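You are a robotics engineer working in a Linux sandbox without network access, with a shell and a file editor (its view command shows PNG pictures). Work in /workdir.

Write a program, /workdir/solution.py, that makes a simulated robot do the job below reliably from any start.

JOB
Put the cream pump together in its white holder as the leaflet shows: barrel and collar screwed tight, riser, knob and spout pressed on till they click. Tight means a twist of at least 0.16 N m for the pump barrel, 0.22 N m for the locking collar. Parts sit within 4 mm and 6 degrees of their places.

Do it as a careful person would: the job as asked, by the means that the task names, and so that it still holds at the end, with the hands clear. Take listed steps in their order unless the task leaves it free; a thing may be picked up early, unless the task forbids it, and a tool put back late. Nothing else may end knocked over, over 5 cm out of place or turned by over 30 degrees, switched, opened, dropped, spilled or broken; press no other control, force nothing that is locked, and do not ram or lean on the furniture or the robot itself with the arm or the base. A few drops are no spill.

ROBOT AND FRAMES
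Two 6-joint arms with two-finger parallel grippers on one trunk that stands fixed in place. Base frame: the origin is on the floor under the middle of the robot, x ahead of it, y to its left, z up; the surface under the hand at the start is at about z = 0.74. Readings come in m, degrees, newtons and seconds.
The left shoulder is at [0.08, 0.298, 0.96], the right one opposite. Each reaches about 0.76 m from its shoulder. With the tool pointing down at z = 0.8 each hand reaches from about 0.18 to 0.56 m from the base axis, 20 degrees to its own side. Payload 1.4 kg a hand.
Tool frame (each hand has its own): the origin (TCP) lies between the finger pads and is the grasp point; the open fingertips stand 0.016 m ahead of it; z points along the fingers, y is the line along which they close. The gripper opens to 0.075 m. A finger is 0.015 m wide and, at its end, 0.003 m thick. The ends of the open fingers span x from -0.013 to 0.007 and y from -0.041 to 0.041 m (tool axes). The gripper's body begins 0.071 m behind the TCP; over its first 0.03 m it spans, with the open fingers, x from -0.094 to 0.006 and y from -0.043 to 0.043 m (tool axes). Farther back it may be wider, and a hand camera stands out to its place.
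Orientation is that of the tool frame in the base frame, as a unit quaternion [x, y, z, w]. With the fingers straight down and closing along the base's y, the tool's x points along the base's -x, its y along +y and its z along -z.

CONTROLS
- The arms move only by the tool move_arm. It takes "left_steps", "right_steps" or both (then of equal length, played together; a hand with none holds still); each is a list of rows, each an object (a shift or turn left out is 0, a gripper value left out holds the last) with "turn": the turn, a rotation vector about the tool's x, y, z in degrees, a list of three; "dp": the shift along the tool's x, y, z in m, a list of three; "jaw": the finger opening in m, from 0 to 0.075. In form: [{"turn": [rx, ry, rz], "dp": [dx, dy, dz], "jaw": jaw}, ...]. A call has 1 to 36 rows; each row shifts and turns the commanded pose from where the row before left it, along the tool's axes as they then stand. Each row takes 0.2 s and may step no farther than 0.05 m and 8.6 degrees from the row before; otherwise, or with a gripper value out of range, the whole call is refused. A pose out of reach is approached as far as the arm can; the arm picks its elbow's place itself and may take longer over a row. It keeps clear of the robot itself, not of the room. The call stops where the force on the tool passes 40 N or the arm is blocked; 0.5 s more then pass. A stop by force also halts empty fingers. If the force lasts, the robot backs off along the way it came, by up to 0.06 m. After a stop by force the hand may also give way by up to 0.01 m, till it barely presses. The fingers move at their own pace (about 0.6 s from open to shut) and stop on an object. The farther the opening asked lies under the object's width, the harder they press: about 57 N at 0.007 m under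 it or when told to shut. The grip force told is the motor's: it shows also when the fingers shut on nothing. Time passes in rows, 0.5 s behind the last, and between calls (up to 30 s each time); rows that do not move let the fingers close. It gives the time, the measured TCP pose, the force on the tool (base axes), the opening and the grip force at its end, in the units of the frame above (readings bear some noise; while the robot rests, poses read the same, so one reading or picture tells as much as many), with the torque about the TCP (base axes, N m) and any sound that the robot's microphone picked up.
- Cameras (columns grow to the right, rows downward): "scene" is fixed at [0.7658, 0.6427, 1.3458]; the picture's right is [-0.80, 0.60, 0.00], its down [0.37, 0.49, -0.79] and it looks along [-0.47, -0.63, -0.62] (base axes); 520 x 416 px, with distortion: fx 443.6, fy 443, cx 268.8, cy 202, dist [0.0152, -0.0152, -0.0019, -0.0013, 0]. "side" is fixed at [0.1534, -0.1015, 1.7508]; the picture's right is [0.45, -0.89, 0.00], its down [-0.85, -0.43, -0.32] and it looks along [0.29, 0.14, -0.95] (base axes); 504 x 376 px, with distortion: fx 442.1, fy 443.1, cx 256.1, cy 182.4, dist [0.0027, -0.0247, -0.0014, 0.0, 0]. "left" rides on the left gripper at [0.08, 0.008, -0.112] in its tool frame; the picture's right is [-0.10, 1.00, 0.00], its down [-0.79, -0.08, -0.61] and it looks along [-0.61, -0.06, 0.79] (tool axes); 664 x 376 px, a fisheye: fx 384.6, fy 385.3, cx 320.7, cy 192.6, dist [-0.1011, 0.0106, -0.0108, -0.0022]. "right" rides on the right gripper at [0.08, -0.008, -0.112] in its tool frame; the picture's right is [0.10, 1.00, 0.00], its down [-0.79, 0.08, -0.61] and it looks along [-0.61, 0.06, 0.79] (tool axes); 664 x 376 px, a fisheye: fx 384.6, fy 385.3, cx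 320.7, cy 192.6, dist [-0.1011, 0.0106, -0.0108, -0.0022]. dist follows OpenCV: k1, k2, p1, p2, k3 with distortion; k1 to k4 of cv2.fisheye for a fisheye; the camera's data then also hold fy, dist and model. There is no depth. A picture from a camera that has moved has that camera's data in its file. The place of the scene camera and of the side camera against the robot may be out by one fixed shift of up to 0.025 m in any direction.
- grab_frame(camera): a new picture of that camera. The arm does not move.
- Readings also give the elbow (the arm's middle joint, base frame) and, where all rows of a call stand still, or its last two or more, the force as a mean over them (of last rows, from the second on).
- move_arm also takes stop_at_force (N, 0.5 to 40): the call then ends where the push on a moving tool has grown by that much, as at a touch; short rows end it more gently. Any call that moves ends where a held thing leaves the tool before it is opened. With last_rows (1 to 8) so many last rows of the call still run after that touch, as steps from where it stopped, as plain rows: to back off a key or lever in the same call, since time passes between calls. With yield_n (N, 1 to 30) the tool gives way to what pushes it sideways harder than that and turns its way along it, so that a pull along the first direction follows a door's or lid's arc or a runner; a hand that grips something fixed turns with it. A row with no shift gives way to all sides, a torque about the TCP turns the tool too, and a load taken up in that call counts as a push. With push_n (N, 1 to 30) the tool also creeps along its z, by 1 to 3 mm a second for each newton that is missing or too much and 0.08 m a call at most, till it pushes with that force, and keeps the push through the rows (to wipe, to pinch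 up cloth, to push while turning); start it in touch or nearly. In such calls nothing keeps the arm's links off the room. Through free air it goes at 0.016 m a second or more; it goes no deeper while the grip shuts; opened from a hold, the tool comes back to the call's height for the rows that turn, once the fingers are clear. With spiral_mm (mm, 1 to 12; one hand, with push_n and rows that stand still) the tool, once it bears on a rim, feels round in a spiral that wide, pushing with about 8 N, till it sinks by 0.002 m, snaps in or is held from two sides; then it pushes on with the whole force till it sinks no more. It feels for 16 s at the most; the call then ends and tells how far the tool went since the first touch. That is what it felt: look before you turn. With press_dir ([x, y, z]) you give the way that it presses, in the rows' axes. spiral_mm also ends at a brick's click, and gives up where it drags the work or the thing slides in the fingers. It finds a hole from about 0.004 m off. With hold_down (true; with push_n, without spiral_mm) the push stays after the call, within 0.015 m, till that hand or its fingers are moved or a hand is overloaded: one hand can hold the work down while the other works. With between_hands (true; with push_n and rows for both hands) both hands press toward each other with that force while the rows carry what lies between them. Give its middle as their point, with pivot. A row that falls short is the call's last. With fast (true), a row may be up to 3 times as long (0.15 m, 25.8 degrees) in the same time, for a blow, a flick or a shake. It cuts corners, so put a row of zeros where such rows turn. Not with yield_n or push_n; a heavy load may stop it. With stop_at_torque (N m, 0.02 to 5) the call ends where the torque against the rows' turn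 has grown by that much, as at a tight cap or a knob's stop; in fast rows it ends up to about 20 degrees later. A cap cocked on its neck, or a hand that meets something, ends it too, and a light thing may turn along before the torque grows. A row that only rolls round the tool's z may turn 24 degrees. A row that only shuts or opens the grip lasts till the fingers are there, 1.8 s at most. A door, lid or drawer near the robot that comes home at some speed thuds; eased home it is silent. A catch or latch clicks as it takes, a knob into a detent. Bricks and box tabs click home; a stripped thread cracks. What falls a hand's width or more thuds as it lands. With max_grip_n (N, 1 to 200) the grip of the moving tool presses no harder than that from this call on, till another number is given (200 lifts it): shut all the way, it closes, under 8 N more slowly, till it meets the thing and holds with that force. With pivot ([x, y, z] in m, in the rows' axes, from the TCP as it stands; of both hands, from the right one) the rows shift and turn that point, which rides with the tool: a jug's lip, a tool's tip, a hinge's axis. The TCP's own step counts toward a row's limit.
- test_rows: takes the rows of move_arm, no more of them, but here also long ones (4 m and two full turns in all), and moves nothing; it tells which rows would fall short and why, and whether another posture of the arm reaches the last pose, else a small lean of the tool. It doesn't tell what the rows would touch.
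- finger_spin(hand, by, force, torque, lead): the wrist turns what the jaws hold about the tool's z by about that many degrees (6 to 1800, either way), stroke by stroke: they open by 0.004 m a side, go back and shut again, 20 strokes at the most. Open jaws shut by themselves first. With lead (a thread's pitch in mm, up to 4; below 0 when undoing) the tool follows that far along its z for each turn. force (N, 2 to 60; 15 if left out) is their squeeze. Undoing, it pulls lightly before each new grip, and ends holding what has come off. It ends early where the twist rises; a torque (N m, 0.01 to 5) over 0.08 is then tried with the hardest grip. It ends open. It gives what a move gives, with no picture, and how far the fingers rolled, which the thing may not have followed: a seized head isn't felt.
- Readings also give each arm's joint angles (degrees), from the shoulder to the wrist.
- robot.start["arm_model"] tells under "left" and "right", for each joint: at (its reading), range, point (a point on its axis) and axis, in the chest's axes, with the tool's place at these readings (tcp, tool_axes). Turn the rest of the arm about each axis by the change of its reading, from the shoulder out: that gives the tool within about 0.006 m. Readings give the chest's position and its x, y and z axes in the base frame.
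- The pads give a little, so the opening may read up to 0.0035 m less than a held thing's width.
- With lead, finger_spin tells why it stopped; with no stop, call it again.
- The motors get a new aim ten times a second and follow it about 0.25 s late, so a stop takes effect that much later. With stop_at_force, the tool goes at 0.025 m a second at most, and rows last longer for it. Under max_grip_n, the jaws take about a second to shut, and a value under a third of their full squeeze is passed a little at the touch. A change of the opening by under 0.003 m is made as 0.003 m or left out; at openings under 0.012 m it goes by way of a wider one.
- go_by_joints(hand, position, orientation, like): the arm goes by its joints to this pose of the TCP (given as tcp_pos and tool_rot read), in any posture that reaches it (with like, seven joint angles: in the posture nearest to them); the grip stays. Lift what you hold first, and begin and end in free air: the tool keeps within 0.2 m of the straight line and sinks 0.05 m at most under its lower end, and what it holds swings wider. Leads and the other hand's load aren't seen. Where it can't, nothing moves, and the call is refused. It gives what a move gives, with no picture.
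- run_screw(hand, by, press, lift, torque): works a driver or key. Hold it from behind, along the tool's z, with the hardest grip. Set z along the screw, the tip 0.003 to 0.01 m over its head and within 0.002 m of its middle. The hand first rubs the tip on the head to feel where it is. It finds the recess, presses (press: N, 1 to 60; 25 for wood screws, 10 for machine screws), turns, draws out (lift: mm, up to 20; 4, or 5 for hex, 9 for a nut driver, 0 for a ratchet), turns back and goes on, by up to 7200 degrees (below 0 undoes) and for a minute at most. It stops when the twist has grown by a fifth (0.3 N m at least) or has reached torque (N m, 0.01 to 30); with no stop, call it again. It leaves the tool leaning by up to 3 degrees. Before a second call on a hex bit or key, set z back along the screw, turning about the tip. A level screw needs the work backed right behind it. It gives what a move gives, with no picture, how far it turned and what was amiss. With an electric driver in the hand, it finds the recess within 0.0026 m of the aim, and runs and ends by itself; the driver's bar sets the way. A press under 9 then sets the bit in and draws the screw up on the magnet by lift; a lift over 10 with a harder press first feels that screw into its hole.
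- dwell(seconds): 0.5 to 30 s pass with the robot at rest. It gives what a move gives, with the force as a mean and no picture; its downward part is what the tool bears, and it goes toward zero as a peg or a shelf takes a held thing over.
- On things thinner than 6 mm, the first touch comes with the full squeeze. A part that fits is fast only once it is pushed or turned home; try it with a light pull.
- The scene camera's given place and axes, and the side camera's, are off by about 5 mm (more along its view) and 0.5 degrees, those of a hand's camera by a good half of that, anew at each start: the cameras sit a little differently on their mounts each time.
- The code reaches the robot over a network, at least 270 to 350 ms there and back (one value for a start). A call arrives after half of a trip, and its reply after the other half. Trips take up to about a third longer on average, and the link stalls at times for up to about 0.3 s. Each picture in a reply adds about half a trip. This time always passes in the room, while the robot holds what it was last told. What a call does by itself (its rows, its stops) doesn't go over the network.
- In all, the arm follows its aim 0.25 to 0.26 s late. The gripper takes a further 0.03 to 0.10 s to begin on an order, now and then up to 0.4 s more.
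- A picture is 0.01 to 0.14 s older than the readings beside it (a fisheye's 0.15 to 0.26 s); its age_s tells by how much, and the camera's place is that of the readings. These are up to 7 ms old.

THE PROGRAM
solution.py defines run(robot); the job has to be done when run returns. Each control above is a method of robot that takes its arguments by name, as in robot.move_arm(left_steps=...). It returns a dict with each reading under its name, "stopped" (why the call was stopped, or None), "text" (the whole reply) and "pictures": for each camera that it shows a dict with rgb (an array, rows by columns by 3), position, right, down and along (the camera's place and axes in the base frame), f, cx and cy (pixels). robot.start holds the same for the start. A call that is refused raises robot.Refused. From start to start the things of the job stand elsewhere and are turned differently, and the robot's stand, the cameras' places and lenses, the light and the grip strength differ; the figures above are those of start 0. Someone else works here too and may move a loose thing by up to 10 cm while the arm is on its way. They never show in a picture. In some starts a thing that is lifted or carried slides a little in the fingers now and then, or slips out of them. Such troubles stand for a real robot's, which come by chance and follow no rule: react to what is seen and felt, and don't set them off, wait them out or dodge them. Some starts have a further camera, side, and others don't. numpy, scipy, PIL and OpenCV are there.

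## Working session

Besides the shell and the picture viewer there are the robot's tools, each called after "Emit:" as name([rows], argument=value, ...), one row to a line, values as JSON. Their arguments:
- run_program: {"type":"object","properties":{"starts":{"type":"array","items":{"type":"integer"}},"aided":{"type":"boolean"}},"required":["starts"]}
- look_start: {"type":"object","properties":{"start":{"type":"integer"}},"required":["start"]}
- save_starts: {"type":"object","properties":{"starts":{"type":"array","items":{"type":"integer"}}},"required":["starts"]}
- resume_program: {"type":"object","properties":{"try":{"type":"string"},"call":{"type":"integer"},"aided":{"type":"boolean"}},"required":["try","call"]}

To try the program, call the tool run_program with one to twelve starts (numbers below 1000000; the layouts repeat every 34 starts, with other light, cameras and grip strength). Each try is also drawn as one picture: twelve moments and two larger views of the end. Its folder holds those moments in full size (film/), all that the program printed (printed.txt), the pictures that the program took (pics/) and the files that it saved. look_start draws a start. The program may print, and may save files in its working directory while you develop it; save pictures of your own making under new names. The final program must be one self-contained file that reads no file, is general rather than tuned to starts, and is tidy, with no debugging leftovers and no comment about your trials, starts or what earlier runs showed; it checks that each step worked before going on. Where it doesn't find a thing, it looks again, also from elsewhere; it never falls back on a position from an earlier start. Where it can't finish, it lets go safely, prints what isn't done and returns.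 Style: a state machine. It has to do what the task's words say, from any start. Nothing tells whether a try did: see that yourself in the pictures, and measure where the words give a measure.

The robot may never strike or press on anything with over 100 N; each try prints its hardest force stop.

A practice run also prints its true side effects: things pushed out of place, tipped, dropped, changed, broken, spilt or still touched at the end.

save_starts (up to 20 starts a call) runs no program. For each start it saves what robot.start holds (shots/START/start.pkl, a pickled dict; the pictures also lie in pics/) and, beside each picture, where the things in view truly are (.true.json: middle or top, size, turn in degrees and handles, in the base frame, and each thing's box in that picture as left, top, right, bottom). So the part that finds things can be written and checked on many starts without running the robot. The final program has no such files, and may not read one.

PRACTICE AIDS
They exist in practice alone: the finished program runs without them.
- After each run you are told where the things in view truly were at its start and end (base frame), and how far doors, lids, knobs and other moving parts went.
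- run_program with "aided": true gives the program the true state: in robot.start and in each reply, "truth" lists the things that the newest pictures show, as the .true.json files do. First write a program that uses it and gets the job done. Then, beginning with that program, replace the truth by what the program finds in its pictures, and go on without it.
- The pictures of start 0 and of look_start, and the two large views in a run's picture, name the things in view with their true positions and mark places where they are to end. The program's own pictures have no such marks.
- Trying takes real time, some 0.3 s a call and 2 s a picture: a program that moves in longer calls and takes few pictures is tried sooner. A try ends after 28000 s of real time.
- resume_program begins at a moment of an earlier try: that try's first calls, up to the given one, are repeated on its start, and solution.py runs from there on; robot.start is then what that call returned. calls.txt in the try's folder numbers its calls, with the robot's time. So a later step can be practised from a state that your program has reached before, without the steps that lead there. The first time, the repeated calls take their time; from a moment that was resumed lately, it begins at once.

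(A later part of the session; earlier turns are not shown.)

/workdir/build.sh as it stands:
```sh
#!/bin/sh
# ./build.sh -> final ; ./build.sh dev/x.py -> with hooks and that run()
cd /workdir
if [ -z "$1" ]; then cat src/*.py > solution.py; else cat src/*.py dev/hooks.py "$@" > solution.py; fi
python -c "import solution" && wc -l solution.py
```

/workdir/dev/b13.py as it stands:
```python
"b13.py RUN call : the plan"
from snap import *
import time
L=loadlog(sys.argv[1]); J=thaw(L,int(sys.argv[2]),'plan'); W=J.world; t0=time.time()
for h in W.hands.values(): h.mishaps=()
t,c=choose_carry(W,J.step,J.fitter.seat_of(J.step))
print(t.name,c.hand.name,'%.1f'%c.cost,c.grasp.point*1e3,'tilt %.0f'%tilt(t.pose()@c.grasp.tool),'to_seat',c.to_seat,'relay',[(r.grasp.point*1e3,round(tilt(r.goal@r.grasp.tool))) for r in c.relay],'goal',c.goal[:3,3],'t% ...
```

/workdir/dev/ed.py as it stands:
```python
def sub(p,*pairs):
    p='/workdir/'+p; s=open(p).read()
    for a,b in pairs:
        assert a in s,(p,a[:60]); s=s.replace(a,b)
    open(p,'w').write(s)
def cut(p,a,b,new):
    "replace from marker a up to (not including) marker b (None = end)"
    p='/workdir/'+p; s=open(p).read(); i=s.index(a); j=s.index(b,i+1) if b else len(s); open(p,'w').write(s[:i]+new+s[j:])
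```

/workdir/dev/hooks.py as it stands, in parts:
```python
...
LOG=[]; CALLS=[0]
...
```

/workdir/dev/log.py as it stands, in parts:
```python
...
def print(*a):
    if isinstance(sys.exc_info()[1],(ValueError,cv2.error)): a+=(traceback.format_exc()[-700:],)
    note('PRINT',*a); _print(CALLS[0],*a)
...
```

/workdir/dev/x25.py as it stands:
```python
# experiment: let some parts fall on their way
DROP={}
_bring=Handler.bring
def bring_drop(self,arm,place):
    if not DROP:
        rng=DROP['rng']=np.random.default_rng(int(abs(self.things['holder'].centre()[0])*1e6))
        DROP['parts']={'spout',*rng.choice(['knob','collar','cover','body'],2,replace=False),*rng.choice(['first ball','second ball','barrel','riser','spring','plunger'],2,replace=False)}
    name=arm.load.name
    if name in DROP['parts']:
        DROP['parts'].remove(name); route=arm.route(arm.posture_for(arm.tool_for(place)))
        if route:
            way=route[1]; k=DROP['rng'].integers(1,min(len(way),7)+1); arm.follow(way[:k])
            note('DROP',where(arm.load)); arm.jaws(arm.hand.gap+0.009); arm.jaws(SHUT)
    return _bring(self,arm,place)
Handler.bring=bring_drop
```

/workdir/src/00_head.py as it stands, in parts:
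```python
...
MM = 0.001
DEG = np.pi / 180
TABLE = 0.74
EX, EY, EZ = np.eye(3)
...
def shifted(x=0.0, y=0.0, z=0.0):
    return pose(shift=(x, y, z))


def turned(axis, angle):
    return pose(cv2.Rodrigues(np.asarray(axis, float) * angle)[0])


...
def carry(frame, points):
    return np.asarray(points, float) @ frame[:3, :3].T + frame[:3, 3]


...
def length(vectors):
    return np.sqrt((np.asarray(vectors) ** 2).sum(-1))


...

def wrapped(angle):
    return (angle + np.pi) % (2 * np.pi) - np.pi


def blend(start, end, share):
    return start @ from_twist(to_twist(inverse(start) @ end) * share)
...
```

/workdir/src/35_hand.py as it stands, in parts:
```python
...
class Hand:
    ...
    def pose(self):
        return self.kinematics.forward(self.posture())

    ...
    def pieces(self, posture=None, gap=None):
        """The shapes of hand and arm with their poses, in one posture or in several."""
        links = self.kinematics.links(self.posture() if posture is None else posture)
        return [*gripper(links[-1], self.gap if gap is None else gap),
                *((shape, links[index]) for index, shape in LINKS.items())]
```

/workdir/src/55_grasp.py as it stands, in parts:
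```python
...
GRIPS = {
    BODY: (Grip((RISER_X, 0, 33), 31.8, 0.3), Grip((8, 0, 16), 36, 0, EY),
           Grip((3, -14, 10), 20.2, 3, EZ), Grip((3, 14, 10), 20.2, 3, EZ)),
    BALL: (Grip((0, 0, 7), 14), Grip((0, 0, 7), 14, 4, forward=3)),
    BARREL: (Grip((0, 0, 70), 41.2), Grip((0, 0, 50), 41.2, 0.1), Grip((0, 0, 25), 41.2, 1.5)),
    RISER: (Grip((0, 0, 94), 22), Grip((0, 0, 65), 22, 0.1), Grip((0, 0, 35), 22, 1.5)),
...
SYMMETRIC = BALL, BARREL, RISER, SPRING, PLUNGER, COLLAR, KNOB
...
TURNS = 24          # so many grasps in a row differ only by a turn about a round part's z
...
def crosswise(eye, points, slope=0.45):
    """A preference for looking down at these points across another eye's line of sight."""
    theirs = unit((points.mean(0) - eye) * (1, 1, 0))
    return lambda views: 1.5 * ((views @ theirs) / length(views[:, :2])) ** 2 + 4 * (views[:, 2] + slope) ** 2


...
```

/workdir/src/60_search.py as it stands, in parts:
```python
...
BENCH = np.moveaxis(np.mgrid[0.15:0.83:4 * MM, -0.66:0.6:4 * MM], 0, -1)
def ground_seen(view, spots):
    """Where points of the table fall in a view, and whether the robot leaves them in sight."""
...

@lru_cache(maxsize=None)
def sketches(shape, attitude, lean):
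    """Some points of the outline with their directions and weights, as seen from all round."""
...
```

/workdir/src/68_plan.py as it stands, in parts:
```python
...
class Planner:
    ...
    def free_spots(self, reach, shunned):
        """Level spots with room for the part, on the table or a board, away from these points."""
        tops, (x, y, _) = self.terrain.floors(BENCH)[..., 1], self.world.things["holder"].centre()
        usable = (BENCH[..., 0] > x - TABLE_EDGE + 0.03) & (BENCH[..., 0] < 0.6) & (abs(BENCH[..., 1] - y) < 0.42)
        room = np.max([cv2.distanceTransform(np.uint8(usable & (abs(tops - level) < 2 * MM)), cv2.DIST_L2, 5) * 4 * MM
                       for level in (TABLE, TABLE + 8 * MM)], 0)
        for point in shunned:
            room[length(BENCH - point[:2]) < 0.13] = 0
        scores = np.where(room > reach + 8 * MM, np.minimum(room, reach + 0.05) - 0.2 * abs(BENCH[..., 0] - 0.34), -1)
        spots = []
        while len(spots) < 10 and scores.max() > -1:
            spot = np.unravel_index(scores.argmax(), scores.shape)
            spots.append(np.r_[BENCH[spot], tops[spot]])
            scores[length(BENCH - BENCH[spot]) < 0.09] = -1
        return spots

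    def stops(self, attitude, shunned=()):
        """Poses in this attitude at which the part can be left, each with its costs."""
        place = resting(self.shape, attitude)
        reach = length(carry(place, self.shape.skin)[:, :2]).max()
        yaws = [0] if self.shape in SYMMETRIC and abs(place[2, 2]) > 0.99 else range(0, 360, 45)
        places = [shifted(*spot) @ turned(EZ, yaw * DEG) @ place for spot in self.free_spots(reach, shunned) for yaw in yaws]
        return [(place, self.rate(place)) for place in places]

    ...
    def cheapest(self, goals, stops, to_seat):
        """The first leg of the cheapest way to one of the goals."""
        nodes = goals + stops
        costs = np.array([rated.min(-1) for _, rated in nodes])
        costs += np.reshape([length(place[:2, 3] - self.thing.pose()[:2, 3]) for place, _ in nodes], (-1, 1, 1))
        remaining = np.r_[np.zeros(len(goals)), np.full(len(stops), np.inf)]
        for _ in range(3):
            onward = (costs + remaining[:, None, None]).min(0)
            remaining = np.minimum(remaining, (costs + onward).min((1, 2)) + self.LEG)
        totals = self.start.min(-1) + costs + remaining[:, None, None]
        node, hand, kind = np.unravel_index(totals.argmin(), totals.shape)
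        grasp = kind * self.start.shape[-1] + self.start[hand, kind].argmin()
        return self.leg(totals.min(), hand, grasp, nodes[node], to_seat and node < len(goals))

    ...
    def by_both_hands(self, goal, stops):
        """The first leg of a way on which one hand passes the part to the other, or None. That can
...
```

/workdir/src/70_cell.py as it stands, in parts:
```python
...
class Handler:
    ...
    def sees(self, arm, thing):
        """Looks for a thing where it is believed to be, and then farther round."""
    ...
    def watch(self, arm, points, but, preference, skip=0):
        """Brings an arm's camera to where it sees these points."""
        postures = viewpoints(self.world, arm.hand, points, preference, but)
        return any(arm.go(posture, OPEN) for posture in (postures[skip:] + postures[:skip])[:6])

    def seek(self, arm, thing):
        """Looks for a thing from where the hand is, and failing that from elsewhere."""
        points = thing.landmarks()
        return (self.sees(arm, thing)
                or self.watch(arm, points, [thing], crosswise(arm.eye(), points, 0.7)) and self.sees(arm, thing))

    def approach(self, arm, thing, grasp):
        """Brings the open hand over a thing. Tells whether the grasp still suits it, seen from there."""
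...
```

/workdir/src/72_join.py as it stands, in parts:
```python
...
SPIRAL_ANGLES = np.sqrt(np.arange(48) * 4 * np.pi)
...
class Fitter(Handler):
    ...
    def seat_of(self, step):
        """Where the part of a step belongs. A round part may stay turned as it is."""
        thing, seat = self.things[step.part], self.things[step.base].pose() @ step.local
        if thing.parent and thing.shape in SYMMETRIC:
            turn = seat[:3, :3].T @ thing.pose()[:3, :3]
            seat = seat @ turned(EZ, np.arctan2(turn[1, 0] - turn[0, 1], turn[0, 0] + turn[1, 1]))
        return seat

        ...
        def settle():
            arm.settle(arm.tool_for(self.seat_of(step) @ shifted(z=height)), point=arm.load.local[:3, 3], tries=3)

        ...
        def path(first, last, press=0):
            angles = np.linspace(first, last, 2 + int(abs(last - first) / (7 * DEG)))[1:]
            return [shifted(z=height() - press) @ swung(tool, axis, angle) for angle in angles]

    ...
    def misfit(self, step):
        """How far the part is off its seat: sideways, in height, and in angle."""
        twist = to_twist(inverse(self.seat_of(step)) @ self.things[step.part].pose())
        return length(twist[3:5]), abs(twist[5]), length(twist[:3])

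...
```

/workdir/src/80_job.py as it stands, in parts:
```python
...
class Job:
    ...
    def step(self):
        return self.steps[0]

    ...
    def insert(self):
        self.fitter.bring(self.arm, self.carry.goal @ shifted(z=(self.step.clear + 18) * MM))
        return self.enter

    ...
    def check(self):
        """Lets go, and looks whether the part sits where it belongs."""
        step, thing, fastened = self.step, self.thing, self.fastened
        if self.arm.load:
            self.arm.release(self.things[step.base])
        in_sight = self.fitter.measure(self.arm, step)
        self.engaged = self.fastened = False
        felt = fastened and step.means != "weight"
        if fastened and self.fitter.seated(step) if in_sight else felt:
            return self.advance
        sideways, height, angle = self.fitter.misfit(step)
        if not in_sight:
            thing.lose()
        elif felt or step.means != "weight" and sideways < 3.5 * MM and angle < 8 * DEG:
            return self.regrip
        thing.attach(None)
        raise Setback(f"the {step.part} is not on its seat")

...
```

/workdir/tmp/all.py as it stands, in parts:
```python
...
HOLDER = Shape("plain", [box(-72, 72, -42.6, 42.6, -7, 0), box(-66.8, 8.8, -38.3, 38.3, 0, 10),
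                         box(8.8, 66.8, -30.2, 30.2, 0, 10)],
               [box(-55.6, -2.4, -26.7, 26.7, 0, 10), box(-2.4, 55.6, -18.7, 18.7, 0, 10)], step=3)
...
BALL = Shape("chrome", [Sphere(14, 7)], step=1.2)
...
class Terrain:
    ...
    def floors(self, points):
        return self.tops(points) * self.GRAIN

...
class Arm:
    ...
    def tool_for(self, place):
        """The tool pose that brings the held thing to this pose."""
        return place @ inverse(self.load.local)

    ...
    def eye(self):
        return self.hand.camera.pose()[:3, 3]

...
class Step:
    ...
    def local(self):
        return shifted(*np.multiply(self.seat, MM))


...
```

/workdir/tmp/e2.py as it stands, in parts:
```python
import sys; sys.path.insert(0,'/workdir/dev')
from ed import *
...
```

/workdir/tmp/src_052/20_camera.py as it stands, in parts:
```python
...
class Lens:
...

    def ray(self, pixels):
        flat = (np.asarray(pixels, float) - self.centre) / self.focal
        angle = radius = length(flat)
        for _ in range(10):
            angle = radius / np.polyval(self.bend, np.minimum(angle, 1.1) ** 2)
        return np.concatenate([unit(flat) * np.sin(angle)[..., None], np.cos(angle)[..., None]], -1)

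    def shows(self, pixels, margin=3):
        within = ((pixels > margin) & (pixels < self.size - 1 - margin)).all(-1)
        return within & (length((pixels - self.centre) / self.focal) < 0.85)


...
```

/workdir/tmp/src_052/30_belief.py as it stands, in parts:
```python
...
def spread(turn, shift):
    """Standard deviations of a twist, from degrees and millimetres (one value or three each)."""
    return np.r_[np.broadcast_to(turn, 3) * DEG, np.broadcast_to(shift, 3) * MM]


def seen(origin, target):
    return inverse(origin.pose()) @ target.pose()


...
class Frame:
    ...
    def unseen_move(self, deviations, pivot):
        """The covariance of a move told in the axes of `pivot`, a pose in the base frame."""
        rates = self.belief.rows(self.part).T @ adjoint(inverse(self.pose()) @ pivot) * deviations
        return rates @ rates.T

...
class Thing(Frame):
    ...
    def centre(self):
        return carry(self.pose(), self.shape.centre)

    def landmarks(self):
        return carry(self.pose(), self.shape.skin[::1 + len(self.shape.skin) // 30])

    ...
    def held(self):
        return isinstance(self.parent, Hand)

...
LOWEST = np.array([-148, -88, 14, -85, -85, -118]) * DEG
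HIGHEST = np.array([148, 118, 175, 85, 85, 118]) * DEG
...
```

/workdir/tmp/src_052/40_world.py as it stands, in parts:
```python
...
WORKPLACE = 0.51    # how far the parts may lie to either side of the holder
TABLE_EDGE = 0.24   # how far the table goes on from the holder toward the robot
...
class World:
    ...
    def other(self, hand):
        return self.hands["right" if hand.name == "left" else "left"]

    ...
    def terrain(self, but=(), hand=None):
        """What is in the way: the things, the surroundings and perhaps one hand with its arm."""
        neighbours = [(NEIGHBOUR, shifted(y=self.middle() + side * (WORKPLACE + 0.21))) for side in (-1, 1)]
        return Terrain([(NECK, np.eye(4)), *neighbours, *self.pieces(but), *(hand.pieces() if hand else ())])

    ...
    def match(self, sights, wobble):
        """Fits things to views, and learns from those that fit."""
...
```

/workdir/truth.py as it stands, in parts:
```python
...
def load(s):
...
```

```bash
cd /workdir && sed -n 1,95p src/30_belief.py; sed -n '175,$p' src/30_belief.py; cat src/35_hand.py
```

```text
# ---------------------------------------------------------------------------------------------
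# What the robot believes: a tree of uncertain frames under one Kalman filter.
# ---------------------------------------------------------------------------------------------

def spread(turn, shift):
    """Standard deviations of a twist, from degrees and millimetres (one value or three each)."""
    return np.r_[np.broadcast_to(turn, 3) * DEG, np.broadcast_to(shift, 3) * MM]


def seen(origin, target):
    return inverse(origin.pose()) @ target.pose()


class Belief:
    def __init__(self):
        self.covariance = np.zeros((0, 0))
        self.members = []

    def enrol(self, member, deviations):
        size = len(self.covariance)
        self.covariance = np.pad(self.covariance, (0, len(deviations)))
        self.covariance[size:, size:] = np.diag(np.square(deviations))
        self.members.append(member)
        return slice(size, size + len(deviations))

    def dismiss(self, count):
        """Forgets the members that came last."""
        del self.members[len(self.members) - count:]
        size = self.members[-1].part.stop
        self.covariance = self.covariance[:size, :size].copy()

    def rewrite(self, part, rows, noise):
        """Makes a part of the state a linear function of the old state, plus noise."""
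        self.covariance[part] = rows @ self.covariance
        self.covariance[:, part] = self.covariance @ rows.T
        self.covariance[part, part] += noise

    def rows(self, part):
        return np.eye(part.stop - part.start, len(self.covariance), part.start)

    @staticmethod
    def between(origin, target):
        """The pose of one frame in another, and how it depends on the state."""
        relative = seen(origin, target)
        return relative, target.jacobian() - adjoint(inverse(relative)) @ origin.jacobian()

    def constrain(self, rows, deviation):
        """Takes in that these functions of the state are right to within `deviation`."""
        cross = self.covariance @ rows.T
        self.covariance -= cross @ np.linalg.solve(rows @ cross + deviation ** 2 * np.eye(len(rows)), cross.T)

    def observe(self, pairs, fits, slack, wobble):
        """Takes in fits of one frame's pose in another. `slack` is the covariance of what the fits
        may be wrong by, and `wobble` one of the state that is added if they come as a surprise."""
        information = block_diag(*(fit.information for fit in fits))
        rows = np.vstack([self.between(*pair)[1] for pair in pairs])

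        def misses():
            return np.concatenate([to_twist(inverse(seen(*pair)) @ fit.relative)
                                   for pair, fit in zip(pairs, fits)])

        for scale in (0, 1, 4, 16):
            cross = (self.covariance + scale * wobble) @ rows.T
            gain = np.linalg.solve(np.eye(len(rows)) + information @ (rows @ cross + slack), information)
            if misses() @ gain @ misses() < 10 + 1.5 * len(rows):
                break
        moved = np.zeros(len(cross))
        for _ in range(2):
            step = cross @ gain @ (misses() + rows @ moved) - moved
            moved += step
            for member in self.members:
                member.nudge(step[member.part])
        shrink = cross @ gain @ cross.T
        self.covariance += scale * wobble - (shrink + shrink.T) / 2


class Frame:
    def __init__(self, belief, parent, local, deviations):
        self.belief, self.parent, self.local = belief, parent, local
        self.part = belief.enrol(self, deviations)

    def pose(self):
        return self.parent.pose() @ self.local if self.parent else self.local

    def jacobian(self):
        rows = self.belief.rows(self.part)
        return rows + adjoint(inverse(self.local)) @ self.parent.jacobian() if self.parent else rows

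    def nudge(self, step):
        self.local = self.local @ from_twist(step)

    def reset(self, parent, local):
        """Puts the frame somewhere new and forgets what was known of it."""
        self.parent, self.local = parent, local
        self.belief.rewrite(self.part, 0 * self.belief.rows(self.part), 0)
LOWEST = np.array([-148, -88, 14, -85, -85, -118]) * DEG
HIGHEST = np.array([148, 118, 175, 85, 85, 118]) * DEG
STIFFNESS = np.array([6, 6, 8, 1.2, 0.4, 0.2]) / DEG       # N m per radian


class Kinematics:
    def __init__(self, base):
        self.base = base

    def links(self, joints):
        """A frame on the axis of each joint, turned with it, and last the tool's."""
        shifts = [0, EX * SHOULDER_OUT, EZ * UPPER_ARM, (-0.06, 0, 0.245), EZ * WRIST, 0]
        frames = [self.base]
        for axis, shift, angle in zip(AXES, shifts, np.moveaxis(joints, -1, 0)):
            step, i, j = np.tile(np.eye(4), angle.shape + (1, 1)), (axis + 1) % 3, (axis + 2) % 3
            step[..., i, i] = step[..., j, j] = np.cos(angle)
            step[..., j, i], step[..., i, j], step[..., :3, 3] = np.sin(angle), -np.sin(angle), shift
            frames.append(frames[-1] @ step)
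        return frames[1:] + [frames[-1] @ pose(shift=TOOL)]

    def forward(self, joints):
        return self.links(joints)[-1]

    def rates(self, joints):
        """The tool's twist for a turn of each joint."""
        *frames, tool = self.links(joints)
        frames = inverse(tool) @ np.array(frames)
        axes = frames[range(6), :3, AXES]
        return np.c_[axes, np.cross(frames[:, :3, 3], axes)].T

    def solve(self, tools, too_far=np.nan):
        """Joint angles for one tool pose or an array of them. `too_far` stands for the elbow's bend
        where there is none."""
        tools = inverse(self.base) @ tools
        turn = tools[..., :3, :3]
        x, y, z = np.moveaxis(tools[..., :3, 3] - turn @ TOOL, -1, 0)
        swung = np.arctan2(y, x)
        cos, sin = np.cos(swung)[..., None], np.sin(swung)[..., None]
        outward = cos * turn[..., 0, :] + sin * turn[..., 1, :]
        sideways = cos * turn[..., 1, :] - sin * turn[..., 0, :]
        pitch = np.arctan2(outward[..., 2], turn[..., 2, 2]) % (2 * np.pi)
        out = np.hypot(x, y) - SHOULDER_OUT - WRIST * np.sin(pitch)
        up = z - WRIST * np.cos(pitch)
        bend = (out ** 2 + up ** 2 - UPPER_ARM ** 2 - FOREARM ** 2) / (2 * UPPER_ARM * FOREARM)
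        bend = np.where(abs(bend) < 1, np.arccos(np.clip(bend, -1, 1)), too_far)
        shoulder = np.arctan2(out, up) - np.arctan2(FOREARM * np.sin(bend),
                                                    UPPER_ARM + FOREARM * np.cos(bend))
        elbow = bend + ELBOW_BEND
        return np.stack([swung, shoulder, elbow, pitch - shoulder - elbow,
                         -np.arcsin(np.clip(sideways[..., 2], -1, 1)),
                         np.arctan2(sideways[..., 0], sideways[..., 1])], -1)


def camera_pose(data):
    axes = np.array([data["right"], data["down"], data["along"]], float).T
    return pose(Rotation.from_matrix(axes).as_matrix(), data["position"])


def gripper(tool, gap):
    """The shapes of a hand with their poses."""
    fingers = [(shape, tool @ shifted(y=side * gap / 2)) for side, shape in FINGERS.items()]
    return [(CAMERA, tool), (PALM, tool), *fingers]


class Hand:
    """The true tool frame. The arm's base is a little off its place, and each joint is off its
    reading by a constant, by its sag under the weight beyond it, and by some play that changes
    as the arm moves."""
    OFFSETS = np.array([0.1, 1.5, 1.5, 2.5, 1.5, 3.5]) * DEG
    SAG, SAG_SPREAD = np.array([1, 3.5, 5, 5]) * DEG, np.array([1, 4, 4, 4]) * DEG
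    PLAY = np.array([0.2, 0.2, 0.2, 0.25, 0.25, 0.25]) * DEG

    def __init__(self, belief, name, start):
        self.belief, self.name, self.side = belief, name, 1 if name == "left" else -1
        self.nominal = Kinematics(shifted(0.06, 0.3 * self.side, 0.96))
        self.base = Frame(belief, None, self.nominal.base, spread(1.2, 10))
        model = start["arm_model"][name]
        tool = pose(Rotation.from_matrix(np.array(model["tool_axes"]).T).as_matrix(),
                    np.add(model["tcp"], start["chest position"]))
        self.mount = inverse(tool) @ camera_pose(start["pictures"][name])
        self.lens = Lens(start["pictures"][name])
        self.errors = np.r_[np.zeros(6), self.SAG, np.zeros(6)]
        self.part = belief.enrol(self, np.r_[self.OFFSETS, self.SAG_SPREAD, self.PLAY])
        self.play = slice(self.part.stop - 6, self.part.stop)
        self.joints = np.array([0, 30, 100, 50, 0, 0]) * DEG
        belief.constrain(self.jacobian()[3:], 4 * MM)
        self.reading, self.joints = tool, self.nominal.solve(tool)
        self.gap = start[name + "_finger_gap"]
        self.mishaps = ()       # postures in which the present step went wrong
        self.camera = Frame(belief, self, self.mount.copy(), spread(0.2, (1.8, 1.8, 3.8)))

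    @property
    def kinematics(self):
        return Kinematics(self.base.local)

    def influence(self, joints):
        """How the errors act on the joints in this posture."""
        _, shoulder, elbow, wrist, yaw, _, tool = self.nominal.links(joints)
        masses = [(carry(tool, (-0.04, 0, -0.11)), 1.0), (0.4 * elbow[:3, 3] + 0.6 * wrist[:3, 3], 1.0),
                  (0.5 * shoulder[:3, 3] + 0.5 * elbow[:3, 3], 1.4)]
        hinges = (shoulder, 1, 3), (elbow, 1, 2), (wrist, 1, 1), (yaw, 0, 1)
        loads = [np.cross(EZ, sum(mass * (point - frame[:3, 3]) for point, mass in masses[:count]))
                 @ frame[:3, axis] for frame, axis, count in hinges]
        return np.c_[np.eye(6), np.eye(6)[:, 1:5] * (np.array(loads) - (0.7, 0.38, 0, 0)), np.eye(6)]

    def posture(self):
        """The true joint angles."""
        return self.joints + self.influence(self.joints) @ self.errors

    def reading_at(self, posture):
        """What the tool's pose will read in this true posture."""
        joints = posture
        for _ in range(2):
            joints = posture - self.influence(joints) @ self.errors
        return self.nominal.forward(joints)

    def leeway(self, postures):
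        """How far the joint nearest to its limit is from it. The elbow's last degrees count for
        less, as they add little reach."""
        offsets = self.errors[:6]
        spare = np.minimum(postures - np.maximum(offsets, 0) - LOWEST, HIGHEST - postures + np.minimum(offsets, 0))
        bend = postures[..., 2] - max(offsets[2], 0) - LOWEST[2]
        spare[..., 2] = np.minimum(spare[..., 2], 0.5 * bend * abs(bend))
        return np.nan_to_num(spare, nan=-1).min(-1)

    def spacing(self, postures, other):
        """By how much the forearm and wrist are farther from the other arm's than they must be."""
        def axis(hand, joints):
            elbow, wrist, yaw = (link[..., :3, 3] for link in hand.kinematics.links(joints)[2:5])
            return np.stack([*np.linspace(elbow, wrist, 6), yaw], -2)

        return length(axis(self, postures)[:, :, None] - axis(other, other.posture())).min((1, 2)) - 0.168

    def pose(self):
        return self.kinematics.forward(self.posture())

    def jacobian(self):
        joints = self.kinematics.rates(self.posture()) @ self.influence(self.joints)
        return joints @ self.belief.rows(self.part) + adjoint(seen(self, self.base)) @ self.base.jacobian()

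    def nudge(self, step):
        self.errors = self.errors + step

    def wobble(self):
        rates = self.belief.rows(self.play).T * self.PLAY
        return rates @ rates.T

    def arrive(self, reading, gap):
        """Takes a new reading. The farther the arm went, the less is known of its play."""
        joints = self.nominal.solve(reading, 0)
        moved = np.maximum(abs(joints - self.joints) - 0.1 * DEG, 0)
        kept = np.exp(-(moved / (15 * DEG)) ** 1.5 - (moved.max() / (40 * DEG)) ** 1.5)
        self.reading, self.joints, self.gap = reading, joints, gap
        self.errors[-6:] *= kept
        self.belief.rewrite(self.play, kept[:, None] * self.belief.rows(self.play),
                            np.diag((1 - kept ** 2) * self.PLAY ** 2))

    def pieces(self, posture=None, gap=None):
        """The shapes of hand and arm with their poses, in one posture or in several."""
        links = self.kinematics.links(self.posture() if posture is None else posture)
        return [*gripper(links[-1], self.gap if gap is None else gap),
                *((shape, links[index]) for index, shape in LINKS.items())]
```

```bash
cd /workdir && grep -l wrapped dev/*.py | tr '\n' ' '; grep -n "\.ray(" src/*.py; awk 'length>110{print FILENAME":"FNR":"$0}' src/*.py
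```

```text
dev/s1.py dev/s2.py src/30_belief.py:167:        return self.unseen_move(spread((0.3, 0.3, 1), (1, 1, 0.3)) * (self.shape is not HOLDER), shifted(*self.centre()))
src/35_hand.py:68:        spare = np.minimum(postures - np.maximum(offsets, 0) - LOWEST, HIGHEST - postures + np.minimum(offsets, 0))
src/40_world.py:17:        self.robot = [(shape, back @ place) for shape, place in hand.pieces()[1:4] + world.other(hand).pieces()]
src/40_world.py:101:        fits = dict(zip(anchors, self.match([(view, thing) for thing in anchors], view.wobble()))) if anchors else {}
src/40_world.py:104:                wobble = thing.wobble() + (thing.parent.wobble() if thing.held() and thing.parent is not view.hand else 0)
src/55_grasp.py:108:                      for spin in range(-180, 180, 30) for aside, above in ((0, 3), (0, 14), (-25, 12), (25, 12))])
src/55_grasp.py:114:    depths = [shape.thickness(carry(inverse(place), eye), rays @ place[:3, :3], 0, 1) for shape, place in pieces]
src/60_search.py:66:        pixels, visible = ground_seen(view, self.eye[:2] + np.dstack(np.meshgrid(ticks, ticks, indexing="ij")))
src/60_search.py:228:            self.free &= (abs(BENCH[..., 1] - place[1, 3]) < WORKPLACE) & (BENCH[..., 0] > place[0, 3] - TABLE_EDGE)
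src/60_search.py:236:            edges, seen_from = edges + np.minimum(near / 0.1, 1), seen_from + cv2.blur(chart.open, size)[cells]
src/60_search.py:243:        steps = 1 if shape in SYMMETRIC and abs(place[2, 2]) > 0.99 else int(np.clip(reach / (1.4 * MM), 12, 120))
src/60_search.py:290:        edge = thing.shape in GRIPS and np.ptp(self.floor[length(BENCH - thing.centre()[:2]) < thing.shape.radius]) > 0
src/60_search.py:311:        drift = shifted(*np.mean([chart.view.camera.pose()[:2, 3] - chart.eye[:2] for chart in self.charts], 0))
src/60_search.py:366:        return sum(len(seen_outline(view.picture, thing.shape, seen(view.camera, thing), view.robot)) for thing in anchors)
src/68_plan.py:52:            ahead, back = (np.cumprod([np.roll(np.isfinite(costs), way * turn, -1) for turn in range(1, TURNS)],
src/68_plan.py:61:        usable = (BENCH[..., 0] > x - TABLE_EDGE + 0.03) & (BENCH[..., 0] < 0.6) & (abs(BENCH[..., 1] - y) < 0.42)
src/68_plan.py:62:        room = np.max([cv2.distanceTransform(np.uint8(usable & (abs(tops - level) < 2 * MM)), cv2.DIST_L2, 5) * 4 * MM
src/68_plan.py:66:        scores = np.where(room > reach + 8 * MM, np.minimum(room, reach + 0.05) - 0.2 * abs(BENCH[..., 0] - 0.34), -1)
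src/68_plan.py:79:        places = [shifted(*spot) @ turned(EZ, yaw * DEG) @ place for spot in self.free_spots(reach, shunned) for yaw in yaws]
src/68_plan.py:93:        costs += np.reshape([length(place[:2, 3] - self.thing.pose()[:2, 3]) for place, _ in nodes], (-1, 1, 1))
src/68_plan.py:155:            if best.cost > 16 and stops and (way := self.by_both_hands(goals[0], stops)) and way.cost < best.cost:
src/70_cell.py:81:                or self.watch(arm, points, [thing], crosswise(arm.eye(), points, 0.7)) and self.sees(arm, thing))
src/72_join.py:12:SPIRAL = np.c_[np.cos(SPIRAL_ANGLES), np.sin(SPIRAL_ANGLES), 0 * SPIRAL_ANGLES] * SPIRAL_ANGLES[:, None] * 0.19 * MM
src/72_join.py:71:        if thing.shape is not BALL and self.watch(arm.partner, points, [base, thing], crosswise(arm.eye(), points), 8 * attempt):
src/72_join.py:88:            arm.settle(arm.tool_for(self.seat_of(step) @ shifted(z=height)), point=arm.load.local[:3, 3], tries=3)
src/80_job.py:177:        print("Not done: " + ", ".join(step.part for step in self.steps) if self.steps else "The pump is together.")
```

```bash
cd /workdir && cp -r src tmp/src_056 && cat > tmp/e1.py <<'E'
import sys; sys.path.insert(0,'/workdir/dev')
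from ed import *
sub('src/00_head.py',('''def wrapped(angle):
    return (angle + np.pi) % (2 * np.pi) - np.pi


''',''))
cut('src/20_camera.py','    def ray(self, pixels):','    def shows(self','')
sub('src/30_belief.py',('''        return self.unseen_move(spread((0.3, 0.3, 1), (1, 1, 0.3)) * (self.shape is not HOLDER), shifted(*self.centre()))
''','''        deviations = spread((0.3, 0.3, 1), (1, 1, 0.3)) * (self.shape is not HOLDER)
        return self.unseen_move(deviations, shifted(*self.centre()))
'''))
sub('src/35_hand.py',('''np.minimum(postures - np.maximum(offsets, 0) - LOWEST, HIGHEST - postures + np.minimum(offsets, 0))''',
'''np.minimum(postures - np.maximum(offsets, 0) - LOWEST,
                           HIGHEST - postures + np.minimum(offsets, 0))'''))
sub('src/40_world.py',
('''        self.robot = [(shape, back @ place) for shape, place in hand.pieces()[1:4] + world.other(hand).pieces()]
''','''        pieces = hand.pieces()[1:4] + world.other(hand).pieces()
        self.robot = [(shape, back @ place) for shape, place in pieces]
'''),
('''        fits = dict(zip(anchors, self.match([(view, thing) for thing in anchors], view.wobble()))) if anchors else {}
''','''        sights = [(view, thing) for thing in anchors]
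        fits = dict(zip(anchors, self.match(sights, view.wobble()))) if sights else {}
'''),
('''                wobble = thing.wobble() + (thing.parent.wobble() if thing.held() and thing.parent is not view.hand else 0)
''','''                in_other_hand = thing.held() and thing.parent is not view.hand
                wobble = thing.wobble() + (thing.parent.wobble() if in_other_hand else 0)
'''))
sub('src/55_grasp.py',
('''                      for spin in range(-180, 180, 30) for aside, above in ((0, 3), (0, 14), (-25, 12), (25, 12))])''',
'''                      for spin in range(-180, 180, 30)
                      for aside, above in ((0, 3), (0, 14), (-25, 12), (25, 12))])'''),
('''rays @ place[:3, :3], 0, 1) for shape, place in pieces]''','''rays @ place[:3, :3], 0, 1)
              for shape, place in pieces]'''))
sub('src/60_search.py',
('''        pixels, visible = ground_seen(view, self.eye[:2] + np.dstack(np.meshgrid(ticks, ticks, indexing="ij")))
''','''        spots = self.eye[:2] + np.dstack(np.meshgrid(ticks, ticks, indexing="ij"))
        pixels, visible = ground_seen(view, spots)
'''),
('''            self.free &= (abs(BENCH[..., 1] - place[1, 3]) < WORKPLACE) & (BENCH[..., 0] > place[0, 3] - TABLE_EDGE)
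''','''            self.free &= abs(BENCH[..., 1] - place[1, 3]) < WORKPLACE
            self.free &= BENCH[..., 0] > place[0, 3] - TABLE_EDGE
'''),
('''            edges, seen_from = edges + np.minimum(near / 0.1, 1), seen_from + cv2.blur(chart.open, size)[cells]
''','''            edges += np.minimum(near / 0.1, 1)
            seen_from += cv2.blur(chart.open, size)[cells]
'''),
('''        steps = 1 if shape in SYMMETRIC and abs(place[2, 2]) > 0.99 else int(np.clip(reach / (1.4 * MM), 12, 120))
''','''        steps = 1 if stands_round(shape, place) else int(np.clip(reach / (1.4 * MM), 12, 120))
'''),
('''@lru_cache(maxsize=None)
def sketches''','''def stands_round(shape, place):
    """Whether a turn about the upright makes no odds to a shape at this pose."""
    return shape in SYMMETRIC and abs(place[2, 2]) > 0.99


@lru_cache(maxsize=None)
def sketches'''),
('''        edge = thing.shape in GRIPS and np.ptp(self.floor[length(BENCH - thing.centre()[:2]) < thing.shape.radius]) > 0
''','''        beneath = length(BENCH - thing.centre()[:2]) < thing.shape.radius
        edge = thing.shape in GRIPS and np.ptp(self.floor[beneath]) > 0
'''),
('''        drift = shifted(*np.mean([chart.view.camera.pose()[:2, 3] - chart.eye[:2] for chart in self.charts], 0))
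''','''        drifts = [chart.view.camera.pose()[:2, 3] - chart.eye[:2] for chart in self.charts]
        drift = shifted(*np.mean(drifts, 0))
'''),
('''seen(view.camera, thing), view.robot)) for thing in anchors)''','''seen(view.camera, thing), view.robot))
                   for thing in anchors)'''))
sub('src/68_plan.py',
('''            ahead, back = (np.cumprod([np.roll(np.isfinite(costs), way * turn, -1) for turn in range(1, TURNS)],
                                      0).sum(0) * 360 / TURNS for way in (1, -1))
''','''            turned_on = np.array([np.roll(np.isfinite(costs), turn, -1) for turn in range(1, TURNS)])
            ahead, back = (np.cumprod(turned_on[::way], 0).sum(0) * 360 / TURNS for way in (1, -1))
'''),
('''        tops, (x, y, _) = self.terrain.floors(BENCH)[..., 1], self.world.things["holder"].centre()
        usable = (BENCH[..., 0] > x - TABLE_EDGE + 0.03) & (BENCH[..., 0] < 0.6) & (abs(BENCH[..., 1] - y) < 0.42)
        room = np.max([cv2.distanceTransform(np.uint8(usable & (abs(tops - level) < 2 * MM)), cv2.DIST_L2, 5) * 4 * MM
                       for level in (TABLE, TABLE + 8 * MM)], 0)
''','''        tops, holder = self.terrain.floors(BENCH)[..., 1], self.world.things["holder"].centre()
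        x, y = np.moveaxis(BENCH, -1, 0)
        usable = (x > holder[0] - TABLE_EDGE + 0.03) & (x < 0.6) & (abs(y - holder[1]) < 0.42)
        levels = [np.uint8(usable & (abs(tops - level) < 2 * MM)) for level in (TABLE, TABLE + 8 * MM)]
        room = np.max([cv2.distanceTransform(level, cv2.DIST_L2, 5) for level in levels], 0) * 4 * MM
'''),
("0.2 * abs(BENCH[..., 0] - 0.34), -1)","0.2 * abs(x - 0.34), -1)"),
('''        yaws = [0] if self.shape in SYMMETRIC and abs(place[2, 2]) > 0.99 else range(0, 360, 45)
        places = [shifted(*spot) @ turned(EZ, yaw * DEG) @ place for spot in self.free_spots(reach, shunned) for yaw in yaws]
''','''        yaws = [0] if stands_round(self.shape, place) else range(0, 360, 45)
        places = [shifted(*spot) @ turned(EZ, yaw * DEG) @ place
                  for spot in self.free_spots(reach, shunned) for yaw in yaws]
'''),
('''        costs = np.array([rated.min(-1) for _, rated in nodes])
        costs += np.reshape([length(place[:2, 3] - self.thing.pose()[:2, 3]) for place, _ in nodes], (-1, 1, 1))
''','''        here = self.thing.pose()[:2, 3]
        costs = np.array([rated.min(-1) + length(place[:2, 3] - here) for place, rated in nodes])
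'''),
('''            if best.cost > 16 and stops and (way := self.by_both_hands(goals[0], stops)) and way.cost < best.cost:
                return way
''','''            way = self.by_both_hands(goals[0], stops) if best.cost > 16 and stops else None
            if way and way.cost < best.cost:
                return way
'''))
sub('src/70_cell.py',
('''        points = thing.landmarks()
        return (self.sees(arm, thing)
                or self.watch(arm, points, [thing], crosswise(arm.eye(), points, 0.7)) and self.sees(arm, thing))
''','''        points = thing.landmarks()
        if self.sees(arm, thing):
            return True
        return self.watch(arm, points, [thing], crosswise(arm.eye(), points, 0.7)) and self.sees(arm, thing)
'''))
sub('src/72_join.py',
('''SPIRAL = np.c_[np.cos(SPIRAL_ANGLES), np.sin(SPIRAL_ANGLES), 0 * SPIRAL_ANGLES] * SPIRAL_ANGLES[:, None] * 0.19 * MM
''','''SPIRAL = np.array([carry(turned(EZ, angle), EX * angle * 0.19 * MM) for angle in SPIRAL_ANGLES])
'''),
('''        if thing.shape is not BALL and self.watch(arm.partner, points, [base, thing], crosswise(arm.eye(), points), 8 * attempt):
''','''        across = crosswise(arm.eye(), points)
        if thing.shape is not BALL and self.watch(arm.partner, points, [base, thing], across, 8 * attempt):
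'''),
('''            arm.settle(arm.tool_for(self.seat_of(step) @ shifted(z=height)), point=arm.load.local[:3, 3], tries=3)
''','''            place = self.seat_of(step) @ shifted(z=height)
            arm.settle(arm.tool_for(place), point=arm.load.local[:3, 3], tries=3)
'''))
sub('src/80_job.py',
("sideways, height, angle = self.fitter.misfit(step)","sideways, _, angle = self.fitter.misfit(step)"),
('''        print("Not done: " + ", ".join(step.part for step in self.steps) if self.steps else "The pump is together.")
''','''        left = ", ".join(step.part for step in self.steps)
        print(f"Not done: {left}." if left else "The pump is together.")
'''))
E
python tmp/e1.py; cat dev/ed.py | head -20; awk 'length>110{print FILENAME":"FNR":"$0}' src/*.py; diff <(cat tmp/src_056/20_camera.py) src/20_camera.py; grep -ln "\.ray(" dev/*.py | tr '\n' ' '; ./build.sh dev/log.py; cd dev; python mock.py 032_start34 2>&1 | tail -3; python b13.py 054_start12 1087; python b13.py 055_start159 152
```

```text
def sub(p,*pairs):
    p='/workdir/'+p; s=open(p).read()
    for a,b in pairs:
        assert a in s,(p,a[:60]); s=s.replace(a,b)
    open(p,'w').write(s)
def cut(p,a,b,new):
    "replace from marker a up to (not including) marker b (None = end)"
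    p='/workdir/'+p; s=open(p).read(); i=s.index(a); j=s.index(b,i+1) if b else len(s); open(p,'w').write(s[:i]+new+s[j:])
18,24d17
<     def ray(self, pixels):
<         flat = (np.asarray(pixels, float) - self.centre) / self.focal
<         angle = radius = length(flat)
<         for _ in range(10):
<             angle = radius / np.polyval(self.bend, np.minimum(angle, 1.1) ** 2)
<         return np.concatenate([unit(flat) * np.sin(angle)[..., None], np.cos(angle)[..., None]], -1)
< 
2926 solution.py
The spout is in place.
The pump is together.
032_start34 478 42s 
knob right 13.4 [0. 0. 7.] tilt 29 to_seat True relay [(array([ 0.,  0., 18.]), 40), (array([ 0.,  0., 18.]), 37)] goal [ 0.296 -0.01   1.047] t72 10s
barrel left 5.4 [ 0.  0. 70.] tilt 25 to_seat True relay [] goal [ 0.441 -0.021  0.769] t1 9s
```

```bash
cd /workdir && sed -i "s/DROP\['parts'\]={.*/DROP['parts']={rng.choice(['first ball','second ball']),*rng.choice(['knob','collar','cover','body'],2,replace=False),*rng.choice(['barrel','riser','spring','plunger'],2,replace=False)}/" dev/x25.py && grep parts dev/x25.py | head -1 | cut -c1-80 && cat dev/hooks.py && ./build.sh dev/log.py dev/x25.py
```

```text
# experiment: let some parts fall on their way
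# ---- dev hooks ----
import pickle, time, traceback
LOG=[]; CALLS=[0]
def note(*a):
    LOG.append(('note',CALLS[0],' '.join(map(str,a))))
class Spy:
    def __init__(s,robot): s._r=robot; s.start=robot.start; s.Refused=robot.Refused; s.truth=robot.start.get('truth')
    def __getattr__(s,name):
        if name.startswith('_'): raise AttributeError(name)
        f=getattr(s._r,name)
        def g(**k):
            if CALLS[0]>1900: raise KeyboardInterrupt
            r=f(**k); CALLS[0]+=1
            if r.get('truth') is not None: s.truth=r['truth']
            rr={a:b for a,b in r.items() if a!='pictures'}
            if r.get('pictures'): rr['pictures']={c:{a:b for a,b in p.items() if a!='rgb'} for c,p in r['pictures'].items()}
            rr.pop('text',0); rr.pop('truth',0); LOG.append(('call',CALLS[0],name,k,rr))
            extra=[l for l in r['text'].splitlines() if not l.startswith(('left_','right_','chest','time_s','left joints','right joints'))]
            if name!='grab_frame' and (extra or r.get('stopped')): note('  >',name,r.get('stopped'),' | '.join(extra)[:300])
            return r
        return g
_match=World.match
def match_logged(self,sights,*a,**k):
    before=[seen(v.camera,t) for v,t in sights]; fits=_match(self,sights,*a,**k)
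    for (view,t),b,fit in zip(sights,before,fits): C=view.camera.pose(); LOG.append(('fit',view.picture.call,view.hand.name,t.name,b,fit.relative,fit.share,fit.expected,C,view.picture.gap,C@view.robot[0][1],seen(view.camera,t)))
    return fits
_pinit=Picture.__init__
def pinit(self,*a): _pinit(self,*a); self.call=CALLS[0]
Picture.__init__=pinit
World.match=match_logged
def save_log(): pickle.dump(LOG,open('log.pkl','wb'))
def snapshot(name,obj):
    pickle.dump(obj,open(f'snap_{name}.pkl','wb')); note('SNAP',name)
np.set_printoptions(precision=2,suppress=True,linewidth=200)
2941 solution.py
```

```bash
cd /workdir && python - <<'E'
import sys; sys.path.insert(0,'/workdir/dev')
from ed import *
sub('dev/hooks.py',("if r.get('truth') is not None: s.truth=r['truth']","if r.get('truth') is not None: s.truth=r['truth']; LOG.append(('truth',CALLS[0],r['truth']))"))
E
grep -n "DROP\['parts'\]=" dev/x25.py | cut -c1-110; ./build.sh dev/log.py dev/x25.py
```

```text
7:        DROP['parts']={rng.choice(['first ball','second ball']),*rng.choice(['knob','collar','cover','body']
2941 solution.py
```

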